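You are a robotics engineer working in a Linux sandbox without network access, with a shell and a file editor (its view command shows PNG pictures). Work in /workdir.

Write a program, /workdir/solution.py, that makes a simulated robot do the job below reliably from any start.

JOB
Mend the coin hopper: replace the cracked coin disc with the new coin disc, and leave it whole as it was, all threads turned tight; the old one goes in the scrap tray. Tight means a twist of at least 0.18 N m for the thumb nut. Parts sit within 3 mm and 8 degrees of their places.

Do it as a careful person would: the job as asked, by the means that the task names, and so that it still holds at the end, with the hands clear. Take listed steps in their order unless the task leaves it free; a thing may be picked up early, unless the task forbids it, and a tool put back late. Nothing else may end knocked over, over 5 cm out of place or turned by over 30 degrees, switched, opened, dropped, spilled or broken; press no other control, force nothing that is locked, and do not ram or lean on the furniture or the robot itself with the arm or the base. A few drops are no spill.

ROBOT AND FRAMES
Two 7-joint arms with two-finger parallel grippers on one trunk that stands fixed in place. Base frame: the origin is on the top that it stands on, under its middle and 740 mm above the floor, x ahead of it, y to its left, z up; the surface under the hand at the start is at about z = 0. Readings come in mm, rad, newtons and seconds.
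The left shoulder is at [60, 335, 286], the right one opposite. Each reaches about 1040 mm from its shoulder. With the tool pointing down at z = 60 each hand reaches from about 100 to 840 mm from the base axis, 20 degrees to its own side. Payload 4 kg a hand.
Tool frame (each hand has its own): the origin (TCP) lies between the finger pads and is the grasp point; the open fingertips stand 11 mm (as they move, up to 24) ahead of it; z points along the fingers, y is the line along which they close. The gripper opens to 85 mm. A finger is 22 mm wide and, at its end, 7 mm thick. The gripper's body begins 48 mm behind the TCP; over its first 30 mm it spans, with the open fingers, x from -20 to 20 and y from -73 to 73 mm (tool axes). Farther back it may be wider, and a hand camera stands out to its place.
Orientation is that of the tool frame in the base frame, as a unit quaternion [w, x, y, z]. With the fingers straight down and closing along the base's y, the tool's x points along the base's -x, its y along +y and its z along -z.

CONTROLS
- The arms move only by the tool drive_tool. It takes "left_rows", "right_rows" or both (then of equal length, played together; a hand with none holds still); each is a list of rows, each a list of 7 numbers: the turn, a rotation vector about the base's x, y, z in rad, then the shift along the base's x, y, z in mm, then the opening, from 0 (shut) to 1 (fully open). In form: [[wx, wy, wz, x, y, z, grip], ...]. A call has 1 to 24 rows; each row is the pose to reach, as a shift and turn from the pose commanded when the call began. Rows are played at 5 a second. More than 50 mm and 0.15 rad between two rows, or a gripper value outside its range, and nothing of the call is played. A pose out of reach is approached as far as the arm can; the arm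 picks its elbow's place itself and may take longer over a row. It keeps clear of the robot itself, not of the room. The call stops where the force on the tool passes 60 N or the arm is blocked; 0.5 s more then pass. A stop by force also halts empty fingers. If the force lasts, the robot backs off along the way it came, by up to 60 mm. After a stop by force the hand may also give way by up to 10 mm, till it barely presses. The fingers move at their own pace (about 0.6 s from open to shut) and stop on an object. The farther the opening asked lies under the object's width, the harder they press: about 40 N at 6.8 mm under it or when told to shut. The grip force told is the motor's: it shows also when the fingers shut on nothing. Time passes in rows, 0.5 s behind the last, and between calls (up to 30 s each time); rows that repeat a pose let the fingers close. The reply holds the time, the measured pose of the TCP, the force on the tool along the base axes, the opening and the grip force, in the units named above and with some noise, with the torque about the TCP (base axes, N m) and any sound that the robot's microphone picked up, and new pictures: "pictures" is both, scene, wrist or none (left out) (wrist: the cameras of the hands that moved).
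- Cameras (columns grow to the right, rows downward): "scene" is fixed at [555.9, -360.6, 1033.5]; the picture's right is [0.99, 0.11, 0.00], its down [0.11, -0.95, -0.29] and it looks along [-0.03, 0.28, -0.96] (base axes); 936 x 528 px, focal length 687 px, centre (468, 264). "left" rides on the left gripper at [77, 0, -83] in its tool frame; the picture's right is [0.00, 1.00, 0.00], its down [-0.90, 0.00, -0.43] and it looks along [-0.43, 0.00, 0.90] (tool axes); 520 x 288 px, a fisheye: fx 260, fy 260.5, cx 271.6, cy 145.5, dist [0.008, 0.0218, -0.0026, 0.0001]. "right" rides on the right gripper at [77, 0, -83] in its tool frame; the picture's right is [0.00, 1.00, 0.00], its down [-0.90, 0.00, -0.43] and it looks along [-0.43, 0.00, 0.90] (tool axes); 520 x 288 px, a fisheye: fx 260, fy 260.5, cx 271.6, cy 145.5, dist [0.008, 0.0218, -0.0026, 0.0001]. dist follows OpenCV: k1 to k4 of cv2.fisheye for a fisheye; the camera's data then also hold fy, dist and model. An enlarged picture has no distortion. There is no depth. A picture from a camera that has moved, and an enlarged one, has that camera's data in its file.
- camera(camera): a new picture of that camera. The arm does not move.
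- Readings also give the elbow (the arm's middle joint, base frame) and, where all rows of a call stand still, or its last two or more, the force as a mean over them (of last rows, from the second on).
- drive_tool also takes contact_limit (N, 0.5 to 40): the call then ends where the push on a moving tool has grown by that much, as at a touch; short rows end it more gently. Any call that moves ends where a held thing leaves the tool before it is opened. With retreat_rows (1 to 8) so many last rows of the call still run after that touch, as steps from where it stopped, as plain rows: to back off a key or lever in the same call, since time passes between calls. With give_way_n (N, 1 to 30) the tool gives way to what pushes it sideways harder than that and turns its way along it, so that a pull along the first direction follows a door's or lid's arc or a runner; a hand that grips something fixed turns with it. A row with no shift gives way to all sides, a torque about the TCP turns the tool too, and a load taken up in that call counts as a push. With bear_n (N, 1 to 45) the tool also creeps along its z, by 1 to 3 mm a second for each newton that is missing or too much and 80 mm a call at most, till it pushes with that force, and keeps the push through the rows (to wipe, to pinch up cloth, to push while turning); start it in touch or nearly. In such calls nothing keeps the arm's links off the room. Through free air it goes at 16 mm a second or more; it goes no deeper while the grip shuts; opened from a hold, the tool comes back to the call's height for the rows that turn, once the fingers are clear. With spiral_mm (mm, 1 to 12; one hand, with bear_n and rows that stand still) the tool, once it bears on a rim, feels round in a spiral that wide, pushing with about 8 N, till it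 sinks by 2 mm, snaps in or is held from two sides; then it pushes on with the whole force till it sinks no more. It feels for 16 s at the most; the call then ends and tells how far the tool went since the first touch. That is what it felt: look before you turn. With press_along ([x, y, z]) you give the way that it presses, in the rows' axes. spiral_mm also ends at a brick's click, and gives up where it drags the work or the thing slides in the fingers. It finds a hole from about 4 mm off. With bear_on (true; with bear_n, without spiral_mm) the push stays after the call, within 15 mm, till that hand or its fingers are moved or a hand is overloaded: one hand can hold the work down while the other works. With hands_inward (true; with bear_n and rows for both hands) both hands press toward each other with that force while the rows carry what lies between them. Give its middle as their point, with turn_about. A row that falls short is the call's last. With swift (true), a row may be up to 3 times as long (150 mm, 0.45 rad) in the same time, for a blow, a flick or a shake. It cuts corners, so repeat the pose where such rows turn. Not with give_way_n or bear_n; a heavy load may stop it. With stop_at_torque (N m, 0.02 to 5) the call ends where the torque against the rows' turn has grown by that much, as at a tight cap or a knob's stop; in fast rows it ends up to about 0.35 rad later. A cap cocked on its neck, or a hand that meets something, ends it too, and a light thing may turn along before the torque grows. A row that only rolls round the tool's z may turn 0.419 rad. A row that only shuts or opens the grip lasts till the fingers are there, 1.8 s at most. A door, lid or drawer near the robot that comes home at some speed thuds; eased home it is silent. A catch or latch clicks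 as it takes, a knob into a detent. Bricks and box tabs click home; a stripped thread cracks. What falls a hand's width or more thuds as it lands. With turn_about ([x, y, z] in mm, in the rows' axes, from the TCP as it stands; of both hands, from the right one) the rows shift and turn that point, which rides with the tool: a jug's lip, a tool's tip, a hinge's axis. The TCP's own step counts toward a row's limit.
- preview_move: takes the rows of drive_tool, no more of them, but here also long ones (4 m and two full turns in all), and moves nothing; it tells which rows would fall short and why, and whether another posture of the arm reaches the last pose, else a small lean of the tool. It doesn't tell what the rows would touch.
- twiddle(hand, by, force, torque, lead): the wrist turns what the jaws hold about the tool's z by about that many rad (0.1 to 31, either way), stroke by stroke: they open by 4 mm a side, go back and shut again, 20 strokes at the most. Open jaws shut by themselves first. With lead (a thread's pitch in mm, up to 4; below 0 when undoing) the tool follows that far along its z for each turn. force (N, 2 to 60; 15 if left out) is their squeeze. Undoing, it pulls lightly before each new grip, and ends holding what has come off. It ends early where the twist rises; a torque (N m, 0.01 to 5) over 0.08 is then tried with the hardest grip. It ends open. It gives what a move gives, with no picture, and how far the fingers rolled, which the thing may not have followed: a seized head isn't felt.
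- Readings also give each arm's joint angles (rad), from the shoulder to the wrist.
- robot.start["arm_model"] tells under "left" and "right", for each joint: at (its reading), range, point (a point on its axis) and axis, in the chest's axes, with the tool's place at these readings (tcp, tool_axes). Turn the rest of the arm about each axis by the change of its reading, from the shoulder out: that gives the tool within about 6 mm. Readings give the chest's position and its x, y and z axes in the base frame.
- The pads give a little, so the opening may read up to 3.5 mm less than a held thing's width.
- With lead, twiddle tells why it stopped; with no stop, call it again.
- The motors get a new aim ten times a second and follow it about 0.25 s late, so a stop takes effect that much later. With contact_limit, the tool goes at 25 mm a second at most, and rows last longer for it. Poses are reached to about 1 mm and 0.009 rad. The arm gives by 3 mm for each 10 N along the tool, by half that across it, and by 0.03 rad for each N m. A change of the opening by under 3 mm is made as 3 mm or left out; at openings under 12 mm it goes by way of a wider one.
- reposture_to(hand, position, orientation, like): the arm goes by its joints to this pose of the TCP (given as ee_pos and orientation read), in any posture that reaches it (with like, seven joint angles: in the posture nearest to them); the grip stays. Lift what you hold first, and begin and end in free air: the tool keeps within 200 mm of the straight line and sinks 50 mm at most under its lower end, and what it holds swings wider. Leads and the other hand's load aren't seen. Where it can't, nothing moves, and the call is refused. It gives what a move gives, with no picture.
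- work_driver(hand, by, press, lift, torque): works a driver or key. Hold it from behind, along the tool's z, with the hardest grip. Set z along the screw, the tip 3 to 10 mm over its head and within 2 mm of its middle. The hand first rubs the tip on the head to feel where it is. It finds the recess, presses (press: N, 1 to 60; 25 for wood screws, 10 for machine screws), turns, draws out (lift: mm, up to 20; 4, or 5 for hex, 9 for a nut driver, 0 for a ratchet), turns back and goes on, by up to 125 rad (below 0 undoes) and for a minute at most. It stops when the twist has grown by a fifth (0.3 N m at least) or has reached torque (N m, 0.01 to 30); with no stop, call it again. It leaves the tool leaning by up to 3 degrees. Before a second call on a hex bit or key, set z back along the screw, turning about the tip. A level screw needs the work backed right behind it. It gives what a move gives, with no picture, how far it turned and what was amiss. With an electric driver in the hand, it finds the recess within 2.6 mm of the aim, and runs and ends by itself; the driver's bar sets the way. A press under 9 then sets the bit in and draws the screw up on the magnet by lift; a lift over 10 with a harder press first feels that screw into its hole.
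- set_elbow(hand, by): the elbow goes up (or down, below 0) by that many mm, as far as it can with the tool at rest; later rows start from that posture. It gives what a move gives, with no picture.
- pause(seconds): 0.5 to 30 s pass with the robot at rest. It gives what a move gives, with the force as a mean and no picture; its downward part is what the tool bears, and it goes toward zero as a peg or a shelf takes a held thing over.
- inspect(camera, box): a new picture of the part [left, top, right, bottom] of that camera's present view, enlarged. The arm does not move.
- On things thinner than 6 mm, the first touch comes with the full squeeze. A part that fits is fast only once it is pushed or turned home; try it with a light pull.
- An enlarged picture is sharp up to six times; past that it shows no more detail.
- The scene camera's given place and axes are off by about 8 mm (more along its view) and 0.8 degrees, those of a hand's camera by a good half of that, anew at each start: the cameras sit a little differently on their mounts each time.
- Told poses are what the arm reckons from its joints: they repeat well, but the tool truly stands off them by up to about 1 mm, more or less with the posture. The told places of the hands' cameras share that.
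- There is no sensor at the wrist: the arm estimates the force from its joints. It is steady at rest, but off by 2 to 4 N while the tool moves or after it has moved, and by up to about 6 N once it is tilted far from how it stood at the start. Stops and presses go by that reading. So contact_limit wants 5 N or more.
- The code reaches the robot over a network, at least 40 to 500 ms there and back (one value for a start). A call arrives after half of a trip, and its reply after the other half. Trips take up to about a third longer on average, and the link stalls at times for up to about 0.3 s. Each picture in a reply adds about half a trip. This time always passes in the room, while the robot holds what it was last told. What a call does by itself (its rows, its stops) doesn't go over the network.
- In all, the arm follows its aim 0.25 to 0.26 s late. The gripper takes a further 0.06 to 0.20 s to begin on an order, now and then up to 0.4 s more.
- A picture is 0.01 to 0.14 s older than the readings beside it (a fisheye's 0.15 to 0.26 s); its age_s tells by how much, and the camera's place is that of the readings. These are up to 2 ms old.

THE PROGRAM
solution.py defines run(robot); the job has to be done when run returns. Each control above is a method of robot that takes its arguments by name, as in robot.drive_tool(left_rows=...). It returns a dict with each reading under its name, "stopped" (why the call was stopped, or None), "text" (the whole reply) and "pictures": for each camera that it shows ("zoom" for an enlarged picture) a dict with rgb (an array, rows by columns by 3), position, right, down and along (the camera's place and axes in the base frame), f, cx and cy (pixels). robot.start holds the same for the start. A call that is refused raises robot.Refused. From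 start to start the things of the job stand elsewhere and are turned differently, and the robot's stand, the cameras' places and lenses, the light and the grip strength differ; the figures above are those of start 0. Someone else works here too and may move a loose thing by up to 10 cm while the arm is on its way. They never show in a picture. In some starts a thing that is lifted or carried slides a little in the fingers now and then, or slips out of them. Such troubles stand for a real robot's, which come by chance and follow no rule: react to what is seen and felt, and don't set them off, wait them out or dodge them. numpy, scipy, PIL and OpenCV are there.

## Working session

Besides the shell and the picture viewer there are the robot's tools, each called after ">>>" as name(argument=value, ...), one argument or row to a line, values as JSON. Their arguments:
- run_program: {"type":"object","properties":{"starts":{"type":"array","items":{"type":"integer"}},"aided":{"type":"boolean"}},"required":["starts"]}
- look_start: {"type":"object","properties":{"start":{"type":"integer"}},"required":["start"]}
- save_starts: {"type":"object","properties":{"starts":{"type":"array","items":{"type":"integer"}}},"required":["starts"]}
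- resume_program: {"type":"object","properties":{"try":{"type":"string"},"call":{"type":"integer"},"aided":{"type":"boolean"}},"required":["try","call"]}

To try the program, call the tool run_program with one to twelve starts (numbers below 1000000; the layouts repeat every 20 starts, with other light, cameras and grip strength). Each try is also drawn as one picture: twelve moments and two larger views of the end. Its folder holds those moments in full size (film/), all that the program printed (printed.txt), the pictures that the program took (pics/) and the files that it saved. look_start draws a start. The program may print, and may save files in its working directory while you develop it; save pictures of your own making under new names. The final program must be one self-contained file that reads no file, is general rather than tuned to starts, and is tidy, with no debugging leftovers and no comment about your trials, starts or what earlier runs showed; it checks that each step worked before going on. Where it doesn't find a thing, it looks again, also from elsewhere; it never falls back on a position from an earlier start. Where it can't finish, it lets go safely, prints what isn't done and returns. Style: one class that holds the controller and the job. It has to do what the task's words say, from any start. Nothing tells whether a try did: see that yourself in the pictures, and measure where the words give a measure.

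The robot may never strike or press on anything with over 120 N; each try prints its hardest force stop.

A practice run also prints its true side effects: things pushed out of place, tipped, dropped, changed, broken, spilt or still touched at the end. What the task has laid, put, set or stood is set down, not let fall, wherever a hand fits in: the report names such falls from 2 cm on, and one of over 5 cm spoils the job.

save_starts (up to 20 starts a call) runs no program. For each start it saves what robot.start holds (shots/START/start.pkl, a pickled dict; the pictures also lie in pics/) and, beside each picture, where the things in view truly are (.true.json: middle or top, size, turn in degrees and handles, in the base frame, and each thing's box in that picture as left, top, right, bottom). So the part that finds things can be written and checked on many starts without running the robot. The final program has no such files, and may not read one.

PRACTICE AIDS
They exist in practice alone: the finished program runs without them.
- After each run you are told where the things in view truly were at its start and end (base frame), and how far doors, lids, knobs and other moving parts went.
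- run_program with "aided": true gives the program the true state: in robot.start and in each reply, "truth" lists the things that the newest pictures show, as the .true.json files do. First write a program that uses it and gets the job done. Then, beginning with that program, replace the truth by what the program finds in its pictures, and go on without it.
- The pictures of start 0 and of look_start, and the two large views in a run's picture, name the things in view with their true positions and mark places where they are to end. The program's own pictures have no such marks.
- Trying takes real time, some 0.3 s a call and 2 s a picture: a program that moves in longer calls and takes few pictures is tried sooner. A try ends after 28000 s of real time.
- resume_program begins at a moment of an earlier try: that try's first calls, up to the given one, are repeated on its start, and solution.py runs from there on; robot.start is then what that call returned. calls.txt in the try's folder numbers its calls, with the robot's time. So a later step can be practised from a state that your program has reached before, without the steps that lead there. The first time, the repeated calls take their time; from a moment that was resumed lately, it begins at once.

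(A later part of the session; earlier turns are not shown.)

```bash
cd /workdir && cat src/30_vision.py
```

```text
# ---------------------------------------------------------------- pictures

def make_view(picture, correction=np.eye(4)):
    """A picture with its camera; the correction is the camera's true pose in the told one."""
    told = np.eye(4)
    told[:3, :3] = Rotation.from_matrix(
        np.column_stack([picture[axis] for axis in ("right", "down", "along")])).as_matrix()
    told[:3, 3] = picture["position"]
    return Record(rgb=cv2.GaussianBlur(np.float32(picture["rgb"]), (0, 0), 0.7), told=told,
                  pose=told @ correction, dist=picture.get("dist"), hidden=[],
                  focal=np.array([picture["f"], picture.get("fy", picture["f"])]),
                  centre=np.array([picture["cx"], picture["cy"]]) - 0.5)


def project(view, points, camera=None):
    local = carry(inv(view.pose if camera is None else camera), points)
    if view.dist is None:
        flat = local[..., :2] / np.maximum(local[..., 2:], 1e-3)
    else:
        angle = np.arctan2(norm(local[..., :2], axis=-1, keepdims=True), local[..., 2:])
        flat = unit(local[..., :2]) * angle * np.polyval([*view.dist[::-1], 1], angle ** 2)
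    return flat * view.focal + view.centre


def inside(view, pixels, margin=2):
    size = np.array(view.rgb.shape[1::-1])
    return ((pixels >= margin) & (pixels <= size - 1 - margin)).all(-1)


def sample(image, pixels):
    """Interpolated values at an array (rows, columns, 2) of pixels; zero outside the image."""
    return cv2.remap(image, np.float32(np.clip(pixels, -9, 9999)), None, cv2.INTER_LINEAR)


def pixels_per_mm(view, point):
    return view.focal[0] / norm(point - view.pose[:3, 3])


def visible_edges(view, shape, pose):
    """The rows of a shape's edges that face the camera and that nothing covers."""
    points = carry(pose, shape.edges[:, :3])
    towards = unit(view.pose[:3, 3] - points)
    facing = ((shape.edges[:, 6:] @ pose[:3, :3].T) * towards).sum(1) >= 0
    rays = points[:, None] + towards[:, None] * np.geomspace(1.5, 110, 40)[:, None]
    clear = (distance(shape.solids, carry(inv(pose), rays)).min(1) > -0.2) \
        & (distance(view.hidden, rays).min(1) > 0.5)
    return shape.edges[facing & clear]


def edge_normals(view, edges, pose):
    """Where edges fall in the picture, and the directions across them there."""
    pixels = project(view, carry(pose, edges[:, :3]))
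    along = unit(project(view, carry(pose, edges[:, :3] + 0.2 * edges[:, 3:6])) - pixels)
    return pixels, np.column_stack([-along[:, 1], along[:, 0]])


def edge_field(view, blur):
    """Edge directions as complex numbers of the doubled angle, alike for weak and strong edges."""
    rgb = cv2.GaussianBlur(view.rgb, (0, 0), max(0.4, blur / 3))
    slope = (cv2.Sobel(rgb, -1, 1, 0) + 1j * cv2.Sobel(rgb, -1, 0, 1)) / 8
    power = (np.abs(slope) ** 2).sum(2)
    field = (slope ** 2).sum(2) / (power + 4 * np.median(power) + 6)
    return cv2.GaussianBlur(np.float32(np.dstack([field.real, field.imag])), (0, 0), blur)


def search(view, shape, poses, offsets, step, count=3, apart=0):
    """The poses, each tried at all offsets, at which a shape's edges lie best on the picture's."""
    if not len(offsets):
        return []
    centre = poses[0][:3, 3] + offsets.mean(0)
    field = edge_field(view, max(0.7, 0.45 * step * pixels_per_mm(view, centre)))
    scores = np.zeros((len(poses), len(offsets)))
    for row, pose in zip(scores, poses):
        middle = shifted(pose, offsets.mean(0))
        edges = visible_edges(view, shape, middle)
        edges = edges[::len(edges) // 130 + 1]
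        if len(edges) < 10:
            continue
        doubled = (edge_normals(view, edges, middle)[1] @ [1, 1j]) ** 2
        for first in range(0, len(offsets), 4000):
            points = carry(pose, edges[:, :3]) + offsets[first:first + 4000, None]
            values = sample(field, project(view, points))
            row[first:first + 4000] = (values[..., 0] @ doubled.real
                                       + values[..., 1] @ doubled.imag) / len(edges)
    best = []
    for _ in range(count):
        which, where = np.unravel_index(scores.argmax(), scores.shape)
        if scores[which, where] < 0 and best:
            break
        best.append(shifted(poses[which], offsets[where]))
        scores[:, norm(offsets - offsets[where], axis=1) < max(apart, 1.6 * step)] = -1
    return best


def find_edges(view, pixels, normals, reach):
    """How far along its normal the nearest clear edge lies from each pixel, and its strength."""
    steps = np.arange(-math.ceil(reach) - 2, math.ceil(reach) + 2.1, 0.5)
    line = pixels[:, None] + normals[:, None] * steps[:, None]
    aside = 1.5 * (normals @ [[0, 1], [-1, 0]])[:, None]
    left, middle, right = (sample(view.rgb, line + k * aside) for k in (-1, 0, 1))
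    colour = (left + middle + right) / 3
    slope = norm(colour[:, 2:] - colour[:, :-2], axis=2)
    slope = np.maximum(slope - 0.25 * norm(left - right, axis=2)[:, 1:-1], 0)
    before, here, after = slope[:, :-2], slope[:, 1:-1], slope[:, 2:]
    steps = steps[2:-2]
    merit = np.sqrt(here) * ((here >= before) & (here > after)) * np.exp(-(steps / reach) ** 2)
    index = np.arange(len(pixels)), merit.argmax(1)
    bend = before[index] - 2 * here[index] + after[index]
    fine = np.clip(0.25 * (before[index] - after[index]) / np.minimum(bend, -1e-6), -0.5, 0.5)
    return steps[index[1]] + fine, here[index] * (merit[index] > 0)


def fit(view, shape, pose, freedom, reach=2.5):
    """Pull a shape onto the picture's edges.

    freedom gives the spread allowed in each of the six ways that the shape may shift and turn.
    The result holds the pose and the share of the edges in view that the picture bears out.
    """
    freedom = np.array(freedom, float)
    scale = pixels_per_mm(view, pose[:3, 3])
    state = np.zeros(6)

    def posed(values):
        return pose @ motion(values * freedom)

    for width in reach * np.array([1, 1, 0.6, 0.4, 0.25, 0.15, 0.1, 0.1]):
        width = max(2.0, width * scale)
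        edges = visible_edges(view, shape, posed(state))
        pixels, normals = edge_normals(view, edges, posed(state))
        shown = inside(view, pixels, width + 3)
        if shown.sum() < 15:
            return Record(pose=pose, share=0.0, shown=0.0)
        edges, pixels, normals = edges[shown], pixels[shown], normals[shown]
        gap, strength = find_edges(view, pixels, normals, width)
        slopes = np.column_stack([
            ((project(view, carry(posed(state + nudge), edges[:, :3])) - pixels) * normals).sum(1)
            for nudge in np.eye(6) * 1e-3]) * 1e3
        change = np.zeros(6)
        for spread in (0.7, 0.4, 0.3):
            miss = (gap - slopes @ change) / (spread * width)
            weight = strength ** 2 / (strength ** 2 + 25) / (1 + miss ** 2) ** 2 / width ** 2
            change = np.linalg.solve(slopes.T @ (slopes * weight[:, None]) + np.eye(6),
                                     slopes.T @ (gap * weight) - state)
        state += change
    good = (np.abs(gap - slopes @ change) < max(0.8, 0.2 * scale)) & (strength > 2.0)
    return Record(pose=posed(state), share=good.mean(), shown=len(edges) / len(shape.edges),
                  points=edges[good, :3])


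def colour_mask(view, colour):
    """Where a wide picture has a colour, judged against the grey of the table."""
    hue, saturation, value = cv2.split(cv2.cvtColor(
        view.rgb / np.float32(np.median(view.rgb.reshape(-1, 3), axis=0) + 1), cv2.COLOR_RGB2HSV))
    if colour == "white":
        return np.float32((saturation < 0.25) & (value > 1.15))
    middle, spread, least = {"blue": (210, 30, 0.3), "yellow": (48, 18, 0.4),
                             "red": (0, 18, 0.35), "tan": (38, 22, 0.2)}[colour]
    return np.float32((np.abs(wrap(hue - middle, 360)) < spread) & (saturation > least))


def turned_copies(shape, pose, spread=TURN):
    """A pose turned about its upright, finely enough for a search, up to spread either way."""
    span = min(spread, shape.period / 2)
    count = math.ceil(span * min(shape.radius, 150) / shape.step / 1.4)
    return [pose @ frame(yaw=span * k / max(count, 1))
            for k in range(-count, count + (span < shape.period / 2 or not count))]


def coloured_places(view, shape, places):
    """Those places on the table at which a wide picture has a thing's colour."""
    size = 0.4 * shape.radius * pixels_per_mm(view, places.mean(0))
    amount = cv2.GaussianBlur(colour_mask(view, shape.colour), (0, 0), size)
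    pixels = project(view, places + UP * shape.height / 2)
    found = np.concatenate([sample(amount, some[None])[0]
                            for some in np.array_split(pixels, len(pixels) // 30000 + 1)])
    return places[found > shape.tint]


def solve_hand_eye(sightings, guess, shape):
    """The camera's true pose in its told one, and the pose of a thing seen from several sides.

    Each sighting is a told camera pose and the pose of the thing in that camera's axes.
    """
    middle = frame((0, 0, 0.75 * shape.height))
    lean_error = max(0.0015, 0.15 / shape.radius)

    def thing(values):
        return frame((*(guess[:2, 3] + values[6:8]), guess[2, 3]), yaw_of(guess) + values[8])

    def misses(values):
        rows = [values[:3] / 5, values[3:6] / 0.008]
        for told, relative in sightings:
            seen, wanted = told @ motion(values[:6]) @ relative @ middle, thing(values) @ middle
            rows += [(seen - wanted)[:3, 3] / 0.25, turn_between(wanted, seen) / lean_error]
        return np.concatenate(rows)

    result = least_squares(misses, np.zeros(9), x_scale=[1] * 3 + [0.01] * 3 + [1, 1, 0.01])
    return motion(result.x[:6]), thing(result.x), np.abs(result.fun[6:]).max()
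```

```bash
cd /workdir && cat src/40_arm.py
```

```text
# ---------------------------------------------------------------- the arm's build
# A hand's coordinates are the bearing and distance of the TCP from the shoulder, its height, the
# roll of the tool (zero with the hand camera outward) and the tool's lean about its x and y.

def poses_at(arm, coordinates):
    bearing, radius, height, roll = coordinates[:, :4].T
    poses = np.tile(ORIGIN, (len(coordinates), 1, 1))
    poses[:, :3, :3] = (Rotation.from_rotvec(np.outer(bearing + roll, UP))
                        * Rotation.from_rotvec(np.c_[coordinates[:, 4:], 0 * roll])).as_matrix()
    poses[:, :3, 3] = np.c_[arm.shoulder[0] + radius * np.cos(bearing),
                            arm.shoulder[1] + radius * np.sin(bearing), height]
    return poses @ DOWN


def coordinates_of(arm, poses):
    out = poses[:, :3, 3] - arm.shoulder
    bearing = np.arctan2(out[:, 1], out[:, 0])
    axes = poses @ DOWN
    yaw = np.arctan2(axes[:, 1, 0] - axes[:, 0, 1], axes[:, 0, 0] + axes[:, 1, 1])
    lean = (Rotation.from_rotvec(np.outer(-yaw, UP))
            * Rotation.from_matrix(axes[:, :3, :3])).as_rotvec()
    return np.c_[bearing, np.hypot(out[:, 0], out[:, 1]), poses[:, 2, 3], wrap(yaw - bearing),
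                 lean[:, :2]]


def upright_poses(arm, points, rolls):
    """Poses with the fingers straight down: every point at every roll."""
    coordinates = coordinates_of(arm, np.array([frame(point) @ DOWN for point in points]))
    coordinates = np.repeat(coordinates, len(rolls), axis=0)
    coordinates[:, 3] = np.tile(rolls, len(points))
    return poses_at(arm, coordinates)


def elbow_circle(arm, poses):
    """The wrist, and the circle on which the elbow may lie: its middle, upward and side radius."""
    wrist = poses[:, :3, 3] - HAND * poses[:, :3, 2]
    span = np.clip(norm(wrist - arm.shoulder, axis=1, keepdims=True), 150, UPPER_ARM + FOREARM - 1)
    axis = unit(wrist - arm.shoulder)
    along = (UPPER_ARM ** 2 - FOREARM ** 2 + span ** 2) / (2 * span)
    upward = unit(UP - axis * axis[:, 2:]) * np.sqrt(UPPER_ARM ** 2 - along ** 2)
    return wrist, arm.shoulder + axis * along, upward, np.cross(axis, upward)


def reach_left(arm, poses):
    """How far poses lie within the reach of the arm with its elbow up; joint angles count as mm."""
    wrist, middle, upward, _ = elbow_circle(arm, poses)
    span = norm(wrist - arm.shoulder, axis=1)
    forearm, tool = unit(wrist - middle - upward), poses[:, :3, 2]
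    hinge = unit(np.cross(forearm, tool))
    bend = np.arccos(np.clip((forearm * tool).sum(1), -1, 1))
    twist = (hinge * unit(np.cross(middle + upward - arm.shoulder, forearm))).sum(1)
    roll = np.arccos(np.clip(-(hinge * poses[:, :3, 1]).sum(1), -1, 1))
    bearing = np.abs(np.arctan2(*(wrist - arm.shoulder)[:, 1::-1].T))
    return np.min([span - 252, 730 - span, 200 * (2.0 - bend), 200 * (bend - 0.2),
                   200 * (twist - 0.3), 100 * (2.95 - roll), 200 * (2.4 - bearing)], axis=0)


def hand_balls(opening):
    """Balls that fill the hand, as rows of a middle in the tool's axes and a radius."""
    half, tip = opening / 2, fingertip(opening)
    sides = [(0, half + 3, tip - 9, 9), (0, half + 7, tip - 27, 12), (0, half + 17, tip - 47, 18),
             (0, 50, -58, 25), (55, 24, -152, 28)]
    middle = [(86, 0, -96, 23), (60, 0, -118, 18), (-38, 0, -110, 26), (0, 0, -85, 42)] \
        + [(0, 0, z, 47) for z in (-130, -190, -250, -310)]
    return np.vstack([np.repeat(sides, 2, axis=0) * np.tile([[1, 1, 1, 1], [1, -1, 1, 1]], (5, 1)),
                      middle])


def fingertip(opening):
    return np.interp(opening, [36, 60, FULL_OPENING], [FINGERTIP, 20, 11])


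def body_balls(arm, poses, opening, swings, load=()):
    """Balls that fill the hand, what it carries and the arm, with the elbow swung sideways."""
    local = np.vstack([hand_balls(opening), *[np.r_[point, 0] for point in load]])
    middles = [local[:, :3] @ poses[:, :3, :3].transpose(0, 2, 1) + poses[:, None, :3, 3]]
    wrist, middle, upward, sideways = elbow_circle(arm, poses)
    for swing in swings:
        elbow = middle + upward * math.cos(swing) + sideways * math.sin(swing)
        middles += [(elbow + (end - elbow) * share)[:, None]
                    for end, shares in ((wrist, (0, 0.25, 0.5, 0.75)), (arm.shoulder, (0.2, 0.4)))
                    for share in shares]
    return np.concatenate(middles, axis=1), np.r_[local[:, 3], [48] * 6 * len(swings)]


def finger_blocks(tool, width):
    """The fingers, as they cover things from the hand camera."""
    half, tip = width / 2, fingertip(width)
    return [block(side, low, high) for side in (tool, tool @ frame(yaw=TURN / 2))
            for low, high in (((-11.5, half, tip - 38), (11.5, half + 8, tip + 0.5)),
                              ((-14, half + 3, -60), (14, half + 30, tip - 9)))]


def trunk_solids():
    """The camera mast between the arms, and the columns that the arms stand on."""
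    return [drum(ORIGIN, 50, 0, 55), block(ORIGIN, (-115, -28, 50), (73, 28, 112)),
            rod((-20, 0, 110), (-200, 0, 930), 20), rod((-170, -90, 930), (-170, 90, 930), 70)] \
        + [rod((x, y, 0), (x, y, z), 50) for x, y, z in SHOULDER.values()]


def between(start, end, shares):
    """Poses on the straight way from one pose to another."""
    shift, turn = (end - start)[:3, 3], turn_between(start, end)
    turned = [motion([0, 0, 0, *turn * share]) @ start for share in shares]
    for pose, share in zip(turned, shares):
        pose[:3, 3] = start[:3, 3] + shift * share
    return turned


def leg_poses(arm, start, end):
    """Poses at a row's spacing on the way between two sets of hand coordinates."""
    change = np.abs(end - start)
    length = math.hypot(change[0] * max(start[1], end[1]), *change[1:3])
    turn = abs((end - start)[[0, 3]].sum()) + norm(change[4:])
    count = math.ceil(max(length / 42, turn / 0.13, change[3] / 0.2))
    return poses_at(arm, np.linspace(start, end, max(count, 1) + 1)[1:])
```

```bash
cd /workdir && cat src/50_job.py
```

```text
class HopperRepair:
    """Holds the controller, what is known of the bench, and the steps of the job."""

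    def __init__(self, robot):
        self.robot = robot
        self.things = make_things()
        self.trunk = trunk_solids()
        self.cameras = {name: Record(lens=make_view(picture), correction=ORIGIN)
                        for name, picture in robot.start["pictures"].items()}
        self.arms = {name: Record(name=name, shoulder=np.array(place, float), held=None, hold=None,
                                  opening=FULL_OPENING, calibrated=False)
                     for name, place in SHOULDER.items()}
        self.read(robot.start)
        for arm in self.arms.values():
            arm.mount = inv(arm.pose) @ self.cameras[arm.name].lens.told
        self.main = None
        self.scene_sighting = None

    # ------------------------------------------------------------ the job

    def run(self):
        things = self.things
        nuts = (things.first_nut, things.second_nut)
        steps = [("find the hopper", self.survey), ("calibrate the hand camera", self.prepare),
                 ("find the new disc and the tray", self.find_spares)]
        steps += [(f"take off the {part.name}", self.take_off, part)
                  for part in (*nuts, things.bowl, things.cap, things.stirrer)]
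        steps += [("lay the cracked disc in the scrap tray", self.scrap_old_disc)]
        steps += [(f"fit the {part.name}", self.put_on, part)
                  for part in (things.new, things.stirrer, things.cap, things.bowl, *nuts)]
        steps += [("clear the hands", self.withdraw)]
        for index, (title, step, *arguments) in enumerate(steps):
            try:
                self.attempt(title, step, arguments)
            except (RuntimeError, self.robot.Refused) as trouble:
                self.let_go()
                print(f"Stopped: {trouble}. Not done:", "; ".join(s[0] for s in steps[index:]))
                return
        print("The hopper is mended.")

    def attempt(self, title, step, arguments):
        for number in range(7):
            try:
                if number:
                    self.recover()
                step(*arguments)
                print(f"Done: {title}.")
                return
            except InterruptedError as trouble:
                print(f"Trouble: {trouble}.")
        raise RuntimeError(f"too many tries to {title}")

    def survey(self):
        """Find the hopper and the leaflet, which also tells on which side the wall is."""
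        hopper, leaflet = self.things.hopper, self.things.leaflet
        for roll in (None, 2.4, 0.8, -0.8, -2.4):
            for arm in self.arms.values() if roll else ():
                self.draw_in(arm, roll)
            for camera in ("scene", *self.arms):
                view = self.picture(camera)
                if hopper.pose is None:
                    self.spot(hopper, camera, view, grid(600, 3) + (400, 0, 0))
                if hopper.pose is not None and self.spot_leaflet(camera, view):
                    if carry(inv(hopper.pose), leaflet.pose[:3, 3])[1] < 0:
                        hopper.pose = hopper.pose @ frame(yaw=TURN / 2)
                    self.note_seats()
                    return
        raise RuntimeError("the hopper or its leaflet can't be found")

    def note_seats(self):
        things = self.things
        offsets = {things.first_nut.name: STUD, things.second_nut.name: -STUD}
        for part in self.parts():
            part.seat = things.hopper.pose @ frame((offsets.get(part.name, 0), 0, SEAT[part.kind]))
            if part is not things.new:
                part.pose, part.seated = part.seat, True

    def prepare(self):
        """Choose the arm for the hopper, and set the cameras right by what it measures there."""
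        things = self.things
        if self.main is None:
            view = self.picture("scene")
            for thing in (things.new, things.tray):
                self.spot(thing, "scene", view, self.bench_places(thing))
            self.main = min(self.arms.values(), key=self.unfitness)
        before = things.hopper.pose
        self.park(self.other(self.main))
        self.calibrate(self.main, things.hopper)
        self.note_seats()
        if things.hopper.seen_by == "scene":
            slip, scene = things.hopper.pose @ inv(before), self.cameras["scene"]
            scene.correction = inv(scene.lens.told) @ slip @ scene.lens.told @ scene.correction
            for thing in (things.leaflet, things.new, things.tray):
                if thing.seen_by == "scene":
                    thing.pose = slip @ thing.pose

    def unfitness(self, arm):
        """How badly an arm is placed for the whole job."""
        things = self.things
        cost = sum(self.stroke_plan(arm, nut)[1] for nut in (things.first_nut, things.second_nut))
        for thing, penalty in ((things.new, 8), (things.tray, 4)):
            if thing.pose is not None:
                poses = upright_poses(arm, [thing.pose[:3, 3] + 80 * UP], np.arange(-2.4, 2.5, 0.8))
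                cost += min(penalty, self.costs(arm, poses).min())
        return cost

    def find_spares(self):
        for thing in (self.things.new, self.things.tray):
            if thing.pose is None:
                self.find(thing)

    def take_off(self, part):
        if part.seated:
            if part.kind == "nut":
                self.unscrew(part)
            else:
                self.take(part, [self.main])
            self.set_aside(self.main, self.main)

    def scrap_old_disc(self):
        old, tray = self.things.old, self.things.tray
        while not self.lies_in_tray(old):
            arms = [self.main] if old.seated else self.arms.values()
            arm = self.take(old, arms, TILTS, self.tray_places())
            if arm is None and not old.seated:
                raise RuntimeError("the scrap tray is out of reach")
            if arm is None:
                self.set_aside(self.take(old, [self.main]), self.other(self.main))
                continue
            self.bring_over(arm, self.tray_places(), 45)
            before = tray.pose
            if not self.measure(tray, arm.name, 30):
                self.set_aside(arm, arm)
                self.find(tray)
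                continue
            if gap(before, tray.pose) > 12:
                self.bring_over(arm, self.tray_places(), 45)
            self.set_down(arm, self.best_place(arm, self.tray_places()))

    def tray_places(self):
        return [self.things.tray.pose @ frame(shift + TRAY_FLOOR * UP, yaw)
                for shift in grid(8, 8) for yaw in np.arange(18) * TURN / 18]

    def lies_in_tray(self, part):
        place = carry(inv(self.things.tray.pose), part.pose[:3, 3])
        return not part.seated and np.abs(place[:2]).max() < 25

    def put_on(self, part):
        arm = self.main
        seats = [part.seat @ frame(yaw=k * TURN / 4) for k in range(4 if part.kind == "disc" else 1)]
        while not part.seated:
            if self.take(part, [arm], (0,), [] if part.kind == "nut" else seats) is None:
                fetcher = self.take(part, self.arms.values(), TILTS)
                if fetcher is None:
                    raise RuntimeError(f"the {part.name} is out of reach")
                self.set_aside(fetcher, arm)
            elif part.kind == "nut":
                self.start_nut(part)
            else:
                self.slide_on(part, seats)
        if part.kind == "nut":
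            self.tighten(part)
        self.check_seated(part)

    def withdraw(self):
        self.park(self.main)

    # ------------------------------------------------------------ fitting parts

    def slide_on(self, part, seats):
        """Lower a held part over the spindle or the studs till it sits."""
        arm = self.main
        entry = self.entry_height(part)
        seat = self.bring_over(arm, seats, entry + 12)
        self.check_hold(arm, 0.2)
        self.enter(arm, seat, entry)
        if part.kind == "cap":
            self.snap_home(arm, seat)
        part.seated = True
        self.release(arm)

    def entry_height(self, part):
        """How far over its seat a part is free of what it sits on."""
        top = {"nut": STUD_TOP, "bowl": SEAT["cap"] + 19}.get(part.kind, PIN_TOP)
        return top - SEAT[part.kind]

    def enter(self, arm, seat, entry):
        """Lower the held part onto its seat; where it hangs up, feel round for the way in."""
        goal = seat @ inv(arm.hold)
        first_touch = STUD_TOP - SEAT["bowl"] if arm.held.kind == "bowl" else entry
        self.settle(arm, raised(goal, entry + 4))
        self.settle(arm, raised(goal, first_touch + 4))
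        slack = 3.5 if arm.held.kind == "cap" else 2
        for limit in (7, 12):
            self.slide(arm, raised(goal, -3), 4, contact_limit=limit)
            if (arm.pose - goal)[2, 3] < slack:
                return
        self.play(arm, [arm.pose] * 2, bear_n=10, spiral_mm=4, press_along=[0, 0, -1])
        if (arm.pose - goal)[2, 3] > slack:
            raise InterruptedError(f"the {arm.held.name} doesn't go down onto its seat")

    def snap_home(self, arm, seat):
        goal = seat @ inv(arm.hold)
        for force in (15, 27, 40, 40):
            reply = self.slide(arm, raised(goal, -3 - 0.35 * force), 2, contact_limit=force)
            if "snap" in reply["text"]:
                return
        raise InterruptedError("the cap doesn't snap home")

    def check_seated(self, part):
        arm = self.main
        self.travel(arm, self.vantage(arm, part, 90) if gap(arm.pose, part.seat) > 170 else arm.pose)
        part.pose = part.seat
        if not self.measure(part, arm.name, 3, LOOSE):
            part.pose, part.seated = None, False
            raise InterruptedError(f"the {part.name} isn't seen on its seat")
        if gap(part.pose, part.seat) > 2.2 or lean_of(part.pose) > 0.07:
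            part.seated = part.kind == "nut"
            raise InterruptedError(f"the {part.name} doesn't sit right")

    # ------------------------------------------------------------ the thumb nuts

    def stroke_plan(self, arm, nut):
        """How far the hand may roll either way on a nut, and the cost; rolling swings the elbow."""
        plans = []
        for half in (2.2, 1.6, 1.0):
            poses = upright_poses(arm, [nut.seat[:3, 3] + 36 * UP], np.linspace(-half, half, 13))
            swing = 0.25 + 0.35 * half
            cost = self.costs(arm, poses, nut.opening, (-swing, swing), skip=self.assembly()).max()
            plans.append((half, cost + 3 / half))
        return min(plans, key=lambda plan: plan[1])

    def grip_on_stud(self, nut, roll):
        return upright_poses(self.main, [nut.pose[:3, 3] + (nut.tips + FINGERTIP) * UP], [roll])[0]

    def stroke(self, arm, angle, opening, sink=None):
        """Set the jaws, then roll about the upright; shut jaws follow the thread's lead."""
        arm.opening = opening
        count = math.ceil(abs(angle) / 0.4)
        rise = PITCH * angle / TURN if sink is None else -sink
        shares = [0, *np.arange(1, count + 1) / count, 1]
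        return self.drive(arm, [[0, 0, angle * share, 0, 0, rise * share] for share in shares])

    def swing_back(self, arm, nut, roll):
        """Let go of a nut on its stud and roll the open hand round it."""
        self.stroke(arm, roll - self.coordinates(arm)[3], nut.opening, 0)
        self.settle(arm, self.grip_on_stud(nut, roll), 0.7)

    def holds_fast(self, arm):
        """Pull lightly at what the hand grips."""
        start = arm.pose
        pulled = self.slide(arm, raised(start, 7), 2.5, contact_limit=9)["stopped"]
        if pulled:
            self.slide(arm, start)
        return bool(pulled)

    def reach_for_nut(self, nut, roll):
        arm = self.main
        self.travel(arm, raised(self.grip_on_stud(nut, roll), HOVER), nut.opening)
        if not self.measure(nut, arm.name, 4, LOOSE):
            raise InterruptedError(f"the {nut.name} isn't seen on its stud")
        nut.seat = frame((*nut.pose[:2, 3], SEAT["nut"]))
        nut.pose = raised(nut.seat, max(0, nut.pose[2, 3] - SEAT["nut"] - 0.6))
        self.descend(arm, self.grip_on_stud(nut, roll))

    def unscrew(self, nut):
        arm = self.main
        half = self.stroke_plan(arm, nut)[0]
        self.reach_for_nut(nut, -half)
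        while True:
            self.stroke(arm, 2 * half, 0)
            self.check_grip(arm, nut)
            nut.pose = raised(nut.pose, PITCH * 2 * half / TURN)
            turns = (nut.pose - nut.seat)[2, 3] / PITCH
            if turns > THREAD_TURNS - 0.3 and not self.holds_fast(arm):
                break
            if turns > THREAD_TURNS + 2:
                raise InterruptedError(f"the {nut.name} doesn't come off")
            self.swing_back(arm, nut, -half)
        arm.held, arm.hold, nut.seated = nut, inv(grip_on(nut, 0, 0, 1)), False
        self.slide(arm, raised(arm.pose, 14))

    def start_nut(self, nut):
        """Set a held nut on its stud and turn it till the thread has taken."""
        arm = self.main
        half = self.stroke_plan(arm, nut)[0]
        tool = upright_poses(arm, [nut.seat[:3, 3]], [half])[0]
        self.bring_over(arm, [frame(nut.seat[:3, 3], yaw_of(tool @ arm.hold))], 30)
        self.check_hold(arm, 0.05)
        rest = nut.seat[:3, 3] + THREAD_TURNS * PITCH * UP
        self.enter(arm, shifted(tool @ arm.hold, rest - (tool @ arm.hold)[:3, 3]),
                   STUD_TOP - rest[2])
        for _ in range(3):
            self.stroke(arm, -2 * half, 0, 1 + PITCH * 2 * half / TURN)
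            if self.holds_fast(arm):
                nut.pose, nut.seated, arm.held = frame(rest - UP * PITCH * half / TURN), True, None
                return
            self.slide(arm, raised(arm.pose, -10), 3, contact_limit=7)
            self.stroke(arm, 2 * half, 0, 0)
        raise InterruptedError(f"the thread of the {nut.name} doesn't take")

    def tighten(self, nut):
        """Run a nut down with a light grip, then turn it on till it resists hard enough."""
        arm = self.main
        half = self.stroke_plan(arm, nut)[0]
        if gap(arm.pose, self.grip_on_stud(nut, 0)) > 6:
            self.reach_for_nut(nut, half)
        self.swing_back(arm, nut, half)
        for _ in range(math.ceil((THREAD_TURNS + 2) * TURN / (2 * half))):
            self.stroke(arm, -2 * half, nut.width - 5)
            self.check_grip(arm, nut)
            nut.pose = raised(nut.seat, max(0, (nut.pose - nut.seat)[2, 3] - PITCH * 2 * half / TURN))
            low = (nut.pose - nut.seat)[2, 3] < 1.2 * PITCH
            if low and self.twist_borne(arm, nut) > 0.6 * TIGHT:
                break
            self.swing_back(arm, nut, half)
        self.swing_back(arm, nut, 0.5)
        for _ in range(8):
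            self.stroke(arm, -0.2, 0)
            if self.twist_borne(arm, nut) > 1.6 * TIGHT:
                self.slide(arm, raised(arm.pose, HOVER))
                return
< truncated lines 325-570 >
...  if found:
            thing.pose = found.pose
        return found is not None

    def spot(self, thing, camera, view, places):
        """Look for a thing among places in a wide picture, and make sure of it in a close one."""
        shape, step = thing.shape, max(3, thing.shape.step)
        poses = turned_copies(shape, frame(yaw=0 if thing.pose is None else yaw_of(thing.pose)))
        for pose in search(view, shape, poses, coloured_places(view, shape, places), step, 3, 40):
            found = self.sight(thing, camera, pose, 9)[1]
            if found:
                thing.pose, thing.seen_by = found.pose, camera
                return True
        return False

    def spot_leaflet(self, camera, view):
        leaflet, hopper = self.things.leaflet, self.things.hopper
        fits = [fit(view, leaflet.shape, pose, LYING, 7) for yaw in (0, TURN / 2)
                for pose in search(view, leaflet.shape,
                                   turned_copies(leaflet.shape, hopper.pose @ frame(yaw=yaw)
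                                                 @ frame((0, 170, 0)), 0.4), grid(200, 5), 5)]
        best = max(fits, key=lambda result: result.share * result.shown)
        if best.share > 0.5 and best.shown > 0.4:
            leaflet.pose, leaflet.seen_by = best.pose, camera
        return leaflet.pose is not None

    def bench_places(self, thing):
        """Where on the bench a thing could lie, beside all that is known to be there."""
        places = self.on_bench(grid(750, 3), 0)
        others = [thing, *self.assembly()[1:]]
        return places[distance(self.solids(others), places + 8 * UP) > 6]

    def on_bench(self, offsets, margin):
        within = ((offsets[:, :2] > BENCH[0] + margin) & (offsets[:, :2] < BENCH[1] - margin)).all(1)
        return carry(self.things.hopper.pose, offsets[within])

    def find(self, thing):
        """Search the bench for a thing: from where the hand is, from the scene, then from above."""
        arm, hopper = self.main, self.things.hopper
        places = self.bench_places(thing)
        posts = self.on_bench(grid(500, 220), 120)
        last = (hopper.pose if thing.pose is None else thing.pose)[:3, 3] * (1, 1, 0)
        posts = [None, last, *posts[np.argsort(norm(posts - last, axis=1))]]
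        for number, post in enumerate(posts):
            if post is not None:
                pose = self.vantage(arm, post, 240)
                if pose is None:
                    continue
                self.make_way(arm, pose)
                self.travel(arm, pose, FULL_OPENING)
            for camera in (arm.name, "scene") if number < 4 else (arm.name,):
                if self.spot(thing, camera, self.picture(camera), places):
                    return
        raise RuntimeError(f"the {thing.name} can't be found")

    def vantage(self, arm, point, height, rolls=np.arange(-2.4, 2.5, 0.8), aside=0):
        """A pose from which the hand camera has a good view of a point, if there is one."""
        points = [point + offset + UP * height * share
                  for offset in grid(200, 40) for share in (1, 0.8, 1.25)]
        poses = upright_poses(arm, points, rolls)
        seen = np.array([carry(inv(pose), point) for pose in poses])
        ahead, across = ((seen[:, :2] - (77, 0)) / (seen[:, 2:] + 83)).T
        costs = ((ahead + 0.3) / 0.22) ** 2 + ((across - aside) / 0.2) ** 2 \
            + 8 * np.abs(seen[:, 2] / height - 1) + self.costs(arm, poses, FULL_OPENING)
        costs[(ahead > -0.08) | (ahead < -0.95) | (np.abs(across) > 0.85)] = np.inf
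        return poses[costs.argmin()] if np.isfinite(costs.min()) else None

    def calibrate(self, arm, thing):
        """Find how the hand camera truly sits, from views of one thing with the hand rolled round."""
        camera, sightings = self.cameras[arm.name], []
        way = -1 if self.coordinates(arm)[3] < 0 else 1
        views = ((2.2, 1.0, 0.15), (0.75, 0.65, -0.15), (-0.75, 1.0, -0.15), (-2.2, 0.65, 0.15))
        for roll, share, aside in views:
            pose = self.vantage(arm, thing.pose[:3, 3] + UP * thing.shape.height * 0.7, 170 * share,
                                way * roll + np.array([0, -0.35, 0.35]), aside)
            if pose is None:
                continue
            self.make_way(arm, pose)
            self.travel(arm, pose, FULL_OPENING)
            view, found = self.sight(thing, arm.name, thing.pose, 16 if sightings else 50, LOOSE)
            if found:
                sightings.append((view.told, inv(view.pose) @ found.pose))
                camera.correction, thing.pose, misfit = solve_hand_eye(sightings, thing.pose, thing.shape)
        if len(sightings) < 2 or misfit > 6:
            raise InterruptedError(f"the views of the {thing.name} are too few or don't agree")
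        arm.calibrated = True

    # ------------------------------------------------------------ keeping clear

    def parts(self):
        return [thing for thing in vars(self.things).values() if thing.width]

    def assembly(self):
        return [self.things.hopper] + [part for part in self.parts() if part.seated]

    def other(self, arm):
        return self.arms["left" if arm.name == "right" else "right"]

    def solids(self, skip=()):
        """All that stands on the bench, but for what is skipped or held."""
        skip = [thing.name for thing in (*skip, *(arm.held for arm in self.arms.values())) if thing]
        solids = self.trunk + [placed(solid, thing.pose) for thing in vars(self.things).values()
                               if thing.pose is not None and thing.name not in skip
                               for solid in thing.bulk]
        if self.things.leaflet.pose is not None:
            (left, _), (right, back) = BENCH
            solids.append(block(self.things.hopper.pose, (left - 50, back, 0),
                                (right + 50, back + 60, 900)))
        return solids

    def arm_solids(self, arm):
        wrist = carry(arm.pose, (0, 0, -HAND))
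        return [rod(arm.shoulder, arm.elbow, 52), rod(arm.elbow, wrist, 52)] \
            + [block(arm.pose, ball[:3], ball[:3], ball[3]) for ball in hand_balls(arm.width)]

    def clearance(self, arm, poses, solids, opening, swings=(-0.5, 0.5), load=()):
        """The room round arm, hand and load; the fingers and the load need less than the rest."""
        middles, radii = body_balls(arm, poses, opening, swings, load)
        room = distance(solids, middles) - radii
        room = np.where(radii > 20, np.minimum(room, middles[..., 2] - radii + 10), 1.6 * room)
        return room.min(1)

    def costs(self, arm, poses, opening=36, swings=(-0.5, 0.5), skip=()):
        """How awkward poses are: cramped, near the end of the reach or far rolled."""
        reach = reach_left(arm, poses)
        costs = np.full(len(poses), np.inf)
        if (reach > 0).any():
            poses = poses[reach > 0]
            room = self.clearance(arm, poses, self.solids(skip), opening, swings)
            rolls = coordinates_of(arm, poses)[:, 3]
            costs[reach > 0] = np.where(room > 2, (np.maximum(0, 45 - room) / 9) ** 2, np.inf) \
                + (np.maximum(0, 45 - reach[reach > 0]) / 18) ** 2 + (rolls / 2) ** 2
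        return costs

    def make_way(self, arm, pose):
        """Have the other arm keep away from a pose that this one is to take."""
        other = self.other(arm)
        poses = np.array([pose, raised(pose, 120)])
        if other.pose[2, 3] < 250 or self.clearance(arm, poses, self.arm_solids(other), 60).min() < 70:
            self.park(other, pose[:3, 3])

    def park(self, arm, *busy):
        """Lift an arm out of the way of the other's work on the hopper and at other places."""
        other, things = self.other(arm), self.things
        places = [thing.pose[:3, 3] for thing in (things.first_nut, things.second_nut, things.new,
                                                  things.tray) if thing.pose is not None]
        work = upright_poses(other, [place * (1, 1, 0) + 150 * UP for place in (*places, *busy)], [0])
        work = body_balls(other, work, 60, (-0.8, 0.8))[0][:, [10, 13, 15, 17, 19, 25]].reshape(-1, 3)
        now = self.coordinates(arm)
        poses = poses_at(arm, np.array([(bearing, radius, 400, np.clip(now[3], -2.6, 2.6), 0, 0)
                                        for bearing in np.arange(-1.5, 1.55, 0.1)
                                        for radius in (230, 290, 360)]))
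        middles = body_balls(arm, poses, arm.opening, (0,))[0]
        apart = norm(middles[:, :, None] - work, axis=-1).min((1, 2))
        costs = self.costs(arm, poses, arm.opening) + (np.maximum(0, 330 - apart) / 40) ** 2 \
            + norm(poses[:, :3, 3] - arm.pose[:3, 3], axis=1) / 200
        self.travel(arm, poses[costs.argmin()])

    def draw_in(self, arm, roll):
        """Lift a hand and draw it in towards its shoulder, which is safe on an unknown bench."""
        now = self.coordinates(arm)
        high = np.array([now[0], min(now[1], 540), 410, *now[3:]])
        self.follow(arm, leg_poses(arm, now, high))
        self.follow(arm, leg_poses(arm, high, np.array([now[0], 300, 410, roll, 0, 0])), rest=2)

    # ------------------------------------------------------------ moving

    def coordinates(self, arm):
        """The hand's present coordinates; the last joint tells how far round it has rolled."""
        now = coordinates_of(arm, arm.pose[None])[0]
        joint = arm.joints[6] * (1 if arm.name == "right" else -1)
        now[3] = joint + wrap(now[3] - joint)
        return now

    def travel(self, arm, goal, opening=None):
        """Go to a pose through free air, on the lowest way that has room enough."""
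        start, end = self.coordinates(arm), coordinates_of(arm, goal[None])[0]
        solids = self.solids() + self.arm_solids(self.other(arm))
        load = carry(arm.hold, outline(arm.held)) if arm.held else ()
        width = max(arm.width, opening or 0)

        def room(poses):
            return np.minimum(self.clearance(arm, poses, solids, width, load=load),
                              20 * reach_left(arm, poses) + 30)

        least = room(np.array([arm.pose, goal])).min()
        best, best_room = None, min(2, least - 3)
        for corners in self.ways(start, end):
            legs = [leg_poses(arm, *pair) for pair in zip(corners, corners[1:])
                    if np.abs(np.subtract(*pair) * (400, 1, 1, 100, 100, 100)).max() > 0.3]
            poses = np.vstack([[arm.pose], *legs, [goal]])
            found = room(np.vstack([poses, (poses[1:] + poses[:-1]) / 2])).min()
            if found > best_room + 3 * (best is not None):
                best, best_room = legs, found
            if found > min(25, least - 2):
                break
        if best is None:
            raise InterruptedError("there is no clear way for the arm")
        if opening is not None and opening < arm.opening:
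            arm.opening = opening
        for leg in best[:-1]:
            self.follow(arm, leg)
        arm.opening = opening or arm.opening
        self.follow(arm, best[-1] if best else [goal], rest=2)

    @staticmethod
    def ways(start, end):
        """Ways between two sets of hand coordinates, as their corners: straight, then ever higher."""
        def lifted(place, height):
            farthest = math.sqrt(max(722 ** 2 - (height + HAND - 286) ** 2, 0))
            radius = min(place[1], farthest + HAND * math.sin(norm(place[4:])))
            return place if height <= place[2] else np.r_[place[0], radius, height, place[3:]]

        yield [start, end]
        low = max(start[2], end[2])
        for height in [low] + [height for height in (110, 140, 165, 200, 250, 320, 380) if height > low]:
            first, last = lifted(start, height), lifted(end, height)
            yield [start, first, last, end]
            for detour in (-70, 70, -150, 150):
                aside = np.array([0, detour, 0, 0, 0, 0])
                yield [start, first, lifted((first + last) / 2 + aside, height + 1), last, end]

    def follow(self, arm, poses, rest=0):
        """Pass through poses, raising the elbow again wherever rolling the hand has swung it."""
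        start, batch = arm.pose, []
        for number, pose in enumerate(poses, 1):
            batch.append(pose)
            if number == len(poses) or len(batch) == 20 or norm(turn_between(start, pose)) > 1.3:
                self.play(arm, batch + [pose] * rest * (number == len(poses)), start)
                start, batch = pose, []
                _, middle, upward, sideways = elbow_circle(arm, arm.pose[None])
                out = arm.elbow - middle[0]
                if abs(out @ sideways[0]) > max(0.45 * out @ upward[0], 50 * norm(upward)):
                    self.read(self.robot.set_elbow(hand=arm.name, by=300))

    def slide(self, arm, goal, step=42, rest=0, **options):
        """Go straight to a pose."""
        count = math.ceil(max(gap(arm.pose, goal) / step, norm(turn_between(arm.pose, goal)) / 0.13))
        count = min(max(count, 1), 24 - rest)
        poses = between(arm.pose, goal, np.arange(1, count + 1) / count)
        return self.play(arm, poses + [goal] * rest, **options)

    def settle(self, arm, goal, tolerance=0.3):
        """Go to a pose close by, and correct what the arm falls short."""
        for _ in range(3):
            if gap(arm.pose, goal) > tolerance or norm(turn_between(arm.pose, goal)) > tolerance / 60:
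                self.slide(arm, goal, 12, rest=2)

    def set_jaws(self, arm, opening):
        arm.opening = opening
        self.drive(arm, [[0] * 6])

    def play(self, arm, poses, start=None, **options):
        start = arm.pose if start is None else start
        return self.drive(arm, [[*turn_between(start, pose), *(pose - start)[:3, 3]]
                                for pose in poses], **options)

    def drive(self, arm, rows, **options):
        """Play rows, and notice a lost part or a stop that wasn't asked for."""
        rows = [[*map(float, row), arm.opening / FULL_OPENING] for row in rows]
        reply = self.read(self.robot.drive_tool(**{f"{arm.name}_rows": rows}, **options))
        part = arm.held
        if part is not None and arm.width < max(2, part.width - 8):
            arm.held, part.pose = None, None
            raise InterruptedError(f"the {part.name} slipped out of the fingers")
        if reply["stopped"] and not options:
            raise InterruptedError(reply["stopped"])
        return reply

    def read(self, reply):
        for name, arm in self.arms.items():
            w, x, y, z = reply[f"{name}_orientation"]
            arm.pose = motion([*reply[f"{name}_ee_pos"], *Rotation.from_quat([x, y, z, w]).as_rotvec()])
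            arm.width, arm.torque = reply[f"{name}_grip_width"], reply[f"{name}_torque"]
            arm.joints, arm.elbow = reply[f"{name}_joint angles"], np.array(reply[f"{name}_elbow"])
        return reply


def run(robot):
    HopperRepair(robot).run()
```

```bash
cd /workdir && sed -n 320,575p src/50_job.py
```

```text
        for _ in range(8):
            self.stroke(arm, -0.2, 0)
            if self.twist_borne(arm, nut) > 1.6 * TIGHT:
                self.slide(arm, raised(arm.pose, HOVER))
                return
        raise InterruptedError(f"the {nut.name} doesn't get tight")

    def twist_borne(self, arm, nut):
        """The twist with which a nut resists the gripping hand: the torque that goes on opening."""
        self.read(self.robot.pause(seconds=0.8))
        gripping = arm.torque[2]
        self.set_jaws(arm, nut.opening)
        self.read(self.robot.pause(seconds=0.6))
        return gripping - arm.torque[2]

    # ------------------------------------------------------------ picking and placing

    def take(self, part, arms, tilts=(0,), places=()):
        """Pick a part up so that it can be put at one of the places; gives the arm, if any can."""
        for _ in range(6):
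            arm, grip = self.choose_grip(part, arms, tilts, places)
            if arm is None:
                return None
            expected = part.pose
            self.make_way(arm, expected @ grip)
            if not arm.calibrated:
                self.calibrate(arm, part)
            self.travel(arm, raised(part.pose @ grip, HOVER), part.opening)
            if not self.measure(part, arm.name, 3 if part.seated else 14):
                if part.seated:
                    raise InterruptedError(f"the {part.name} isn't seen on the hopper")
                self.find(part)
            elif gap(expected, part.pose) < 10 and norm(turn_between(expected, part.pose)) < 0.2:
                break
        else:
            raise InterruptedError(f"the {part.name} isn't where it was seen")
        self.descend(arm, part.pose @ grip)
        self.set_jaws(arm, 0)
        self.check_grip(arm, part)
        arm.held, arm.hold = part, inv(arm.pose) @ part.pose
        if part.seated:
            self.lift_off(arm, part)
        else:
            self.slide(arm, raised(arm.pose, 42 if self.lies_in_tray(part) else 25), 20)
        return arm

    def lift_off(self, arm, part):
        """Draw a part straight up from the hopper, noting exactly where it sat."""
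        if part.kind != "bowl":
            for mate in (self.things.new, self.things.old, self.things.stirrer, self.things.cap):
                if part is self.things.cap or mate is part:
                    mate.seat = frame((*part.pose[:2, 3], SEAT[mate.kind]), yaw_of(mate.seat))
        start = arm.pose
        self.slide(arm, raised(start, 18), 4)
        part.seated = False
        self.slide(arm, raised(start, self.entry_height(part) + 14), 14)
        self.check_hold(arm, 0.6)

    def choose_grip(self, part, arms, tilts, places):
        best = (np.inf, None, None)
        skip = self.assembly() if part.seated else [part]
        for arm in arms:
            for tilt in tilts:
                grips = np.array([grip_on(part, spin, tilt, side) for spin in part.spins
                                  for side in ((1, -1) if part.aside else (1,))])
                lift = self.entry_height(part) + 14 if part.seated else 0
                costs = self.dip_costs(arm, part.pose @ grips, part.opening, skip, max(HOVER, lift))
                costs += 30 * abs(tilt) + 12 * (arm is not self.main)
                if costs.min() >= best[0]:
                    continue
                if len(places) > 4:
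                    costs += self.place_costs(arm, part, inv(grips[0]), places).min()
                elif places:
                    costs += [self.place_costs(arm, part, inv(grip), places).min() for grip in grips]
                if costs.min() < best[0]:
                    best = (costs.min(), arm, grips[costs.argmin()])
        return best[1:]

    def place_costs(self, arm, part, hold, places):
        on_hopper = places[0][2, 3] > 30
        skip = [part, *self.assembly()] if on_hopper else [part]
        lift = self.entry_height(part) + 12 if on_hopper else 0
        return self.dip_costs(arm, np.array(places) @ inv(hold), part.opening, skip, max(HOVER, lift))

    def dip_costs(self, arm, poses, opening, skip, lift):
        """The cost of coming straight down to each of some poses."""
        return np.maximum(self.costs(arm, poses, opening, skip=skip),
                          self.costs(arm, raised(poses, lift), opening, skip=skip))

    def best_place(self, arm, places, extra=0):
        costs = self.place_costs(arm, arm.held, arm.hold, places) + extra
        rolls = coordinates_of(arm, np.array(places) @ inv(arm.hold))[:, 3]
        costs += 0.5 * np.abs(rolls - self.coordinates(arm)[3])
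        if not np.isfinite(costs.min()):
            raise InterruptedError(f"the {arm.held.name} can't be put down as it is held")
        return places[costs.argmin()]

    def bring_over(self, arm, places, height):
        place = self.best_place(arm, places)
        self.make_way(arm, place @ inv(arm.hold))
        self.travel(arm, raised(place @ inv(arm.hold), height))
        return place

    def set_aside(self, arm, taker):
        """Set the held part down on a free place of the bench, in easy reach of the next taker."""
        part, hopper = arm.held, self.things.hopper
        points = self.on_bench(grid(500, 30), part.shape.radius + 50)
        solids = self.solids([part]) + [placed(block(ORIGIN, (-63, -63, 0), (63, 63, 35)),
                                               self.things.tray.pose)]
        away = norm(points - hopper.pose[:3, 3], axis=1) / 60
        for worker in (arm, taker):
            radius = norm((points - worker.shoulder)[:, :2], axis=1)
            away += (np.maximum(0, np.abs(radius - 490) - 120) / 40) ** 2
        roomy = distance(solids, points + 10 * UP) > min(part.shape.radius, 52) + 40
        order = np.argsort(np.where(roomy, away, np.inf))[:min(60, roomy.sum())]
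        heading = yaw_of(arm.pose @ arm.hold) - self.coordinates(arm)[[0, 3]].sum()
        places = [frame(point, heading + math.atan2(*(point - arm.shoulder)[1::-1]) + roll)
                  for point in points[order] for roll in np.arange(-2.4, 2.5, 0.6)]
        room = distance(solids, np.array([carry(place, outline(part)) for place in places])).min(1)
        extra = np.repeat(away[order], 9) + (np.maximum(0, 60 - room) / 12) ** 2
        place = self.best_place(arm, places, np.where(room > 25, extra, np.inf))
        self.bring_over(arm, [place], 25)
        self.set_down(arm, place)

    def set_down(self, arm, place):
        part = arm.held
        self.check_hold(arm, 0.6)
        goal = place @ inv(arm.hold)
        self.slide(arm, raised(goal, 9), 12, contact_limit=9)
        for depth, limit in ((4, 6), (8, 9)):
            touched = self.slide(arm, raised(goal, -depth), 4, contact_limit=limit)["stopped"]
            if touched and (arm.pose - goal)[2, 3] < 3:
                break
        else:
            raise InterruptedError(f"the {part.name} doesn't come to rest where it should")
        self.release(arm)
        part.pose = frame((*part.pose[:2, 3], place[2, 3]), yaw_of(part.pose))
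        if not self.measure(part, arm.name, 8):
            self.find(part)

    def release(self, arm):
        part, arm.held = arm.held, None
        part.pose = arm.pose @ arm.hold
        self.set_jaws(arm, part.opening)
        self.slide(arm, raised(arm.pose, HOVER), 22, rest=2)

    def descend(self, arm, goal):
        """Bring the open fingers down round a part, feeling for anything in the way."""
        self.slide(arm, raised(goal, 28), rest=1)
        for limit in (8, 12):
            if not self.slide(arm, goal, 5, contact_limit=limit)["stopped"]:
                return self.settle(arm, goal, 0.6)
        raise InterruptedError("the fingers met something on their way down")

    def check_grip(self, arm, part):
        if not part.width - 3 < arm.width < part.width + 3:
            raise InterruptedError(f"the fingers aren't on the {part.name} as they should be")

    def check_hold(self, arm, most_lean):
        """Measure how the held part lies in the fingers."""
        part = arm.held
        view = self.zoom(arm.name, arm.pose @ arm.hold, part, 6)
        tool = view.told @ inv(arm.mount)
        freedom = (2, 2, 3, 0.03, 0.03, 0.1 if part.shape.period else 1e-5)
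        found = fit(view, part.shape, tool @ arm.hold, freedom, 2)
        if found.share < 0.6:
            pivots = [tool @ frame((0, 0, 18)) @ motion([0, 0, 0, 0, angle, 0]) @ frame((0, 0, -18))
                      @ arm.hold for angle in np.arange(-0.6, 0.61, 0.1)]
            poses = [turned for pose in pivots for turned in turned_copies(part.shape, pose, 0.2)]
            offsets = grid(12, 1.5)[:, [0, 2, 1]] @ tool[:3, :3].T
            found = max([found] + [fit(view, part.shape, pose, freedom, 2)
                                   for pose in search(view, part.shape, poses, offsets, 1.5)],
                        key=lambda result: result.share)
        if found.share < 0.45:
            raise InterruptedError(f"the {part.name} isn't seen in the fingers")
        slid = gap(arm.hold, inv(tool) @ found.pose)
        arm.hold = inv(tool) @ found.pose
        if lean_of(found.pose) > most_lean or (most_lean < 0.1 and slid > 3):
            raise InterruptedError(f"the {part.name} has slid in the fingers")

    # ------------------------------------------------------------ troubles

    def recover(self):
        """Free the hands, and find whatever has gone astray."""
        for arm in self.arms.values():
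            if arm.held is None and arm.opening < 30:
                self.set_jaws(arm, 35)
            if arm.pose[2, 3] < 160:
                self.slide(arm, raised(arm.pose, min(60, 165 - arm.pose[2, 3])), 15)
            if arm.held is not None:
                self.set_aside(arm, self.main)
        for part in self.parts() if self.main else ():
            if part.pose is None and part is not self.things.new:
                self.find(part)

    def let_go(self):
        """End safely: nothing held, and the hands lifted clear."""
        for action in (self.recover, self.withdraw) if self.main else ():
            try:
                action()
            except (InterruptedError, RuntimeError, self.robot.Refused) as trouble:
                print(f"Trouble: {trouble}.")

    # ------------------------------------------------------------ looking

    def picture(self, camera):
        reply = self.robot.camera(camera=camera)
        return self.view_of(camera, reply["pictures"][camera])

    def view_of(self, camera, picture):
        view = make_view(picture, self.cameras[camera].correction)
        if camera in self.arms:
            arm = self.arms[camera]
            view.hidden = finger_blocks(view.told @ inv(arm.mount), arm.width)
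        return view

    def zoom(self, camera, pose, thing, margin):
        """An enlarged picture of a thing at a pose, or None if that lies out of the camera's view."""
        lens = self.cameras[camera].lens
        told = self.arms[camera].pose @ self.arms[camera].mount if camera in self.arms else lens.told
        points = carry(pose, thing.shape.edges[::3, :3])
        points = (points[:, None] + margin * np.vstack([np.eye(3), -np.eye(3)])).reshape(-1, 3)
        pixels = project(lens, points, told @ self.cameras[camera].correction)
        if inside(lens, pixels).mean() < 0.4:
            return None
        size = np.array(lens.rgb.shape[1::-1])
        box = np.r_[np.maximum(pixels.min(0) - 3, 0), np.minimum(pixels.max(0) + 4, size - 1)]
        reply = self.robot.inspect(camera=camera, box=[int(value) for value in box])
        return self.view_of(camera, reply["pictures"]["zoom"])

    def sight(self, thing, camera, pose, reach, freedom=LYING):
        """A close look for a thing within some reach of a pose: the view and the fit, if good."""
        view, shape = self.zoom(camera, pose, thing, reach + 3), thing.shape
        if view is None:
            return None, None
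        for arm in self.arms.values():
            if arm.held is not None:
                view.hidden += [placed(solid, arm.pose @ arm.hold) for solid in arm.held.bulk]
        freedom = (*freedom[:5], freedom[5] if shape.period else 1e-5)
        step = max(min(shape.step, 2), 1.5 / pixels_per_mm(view, pose[:3, 3]))
        heights = (-6, 0, 6) if freedom[2] > 1 else (0,)
        poses = [raised(turned, height) for height in heights
                 for turned in turned_copies(shape, pose, reach / min(shape.radius, 100))]
        found = max((fit(view, shape, start, freedom, 1.3 * step)
                     for start in search(view, shape, poses, grid(reach, step), step)),
                    key=lambda result: result.share)
        return view, found if found.share > 0.55 and found.shown > 0.25 else None

    def measure(self, thing, camera, reach, freedom=LYING):
        found = self.sight(thing, camera, thing.pose, reach, freedom)[1]
        if found:
            thing.pose = found.pose
        return found is not None

    def spot(self, thing, camera, view, places):
        """Look for a thing among places in a wide picture, and make sure of it in a close one."""
```

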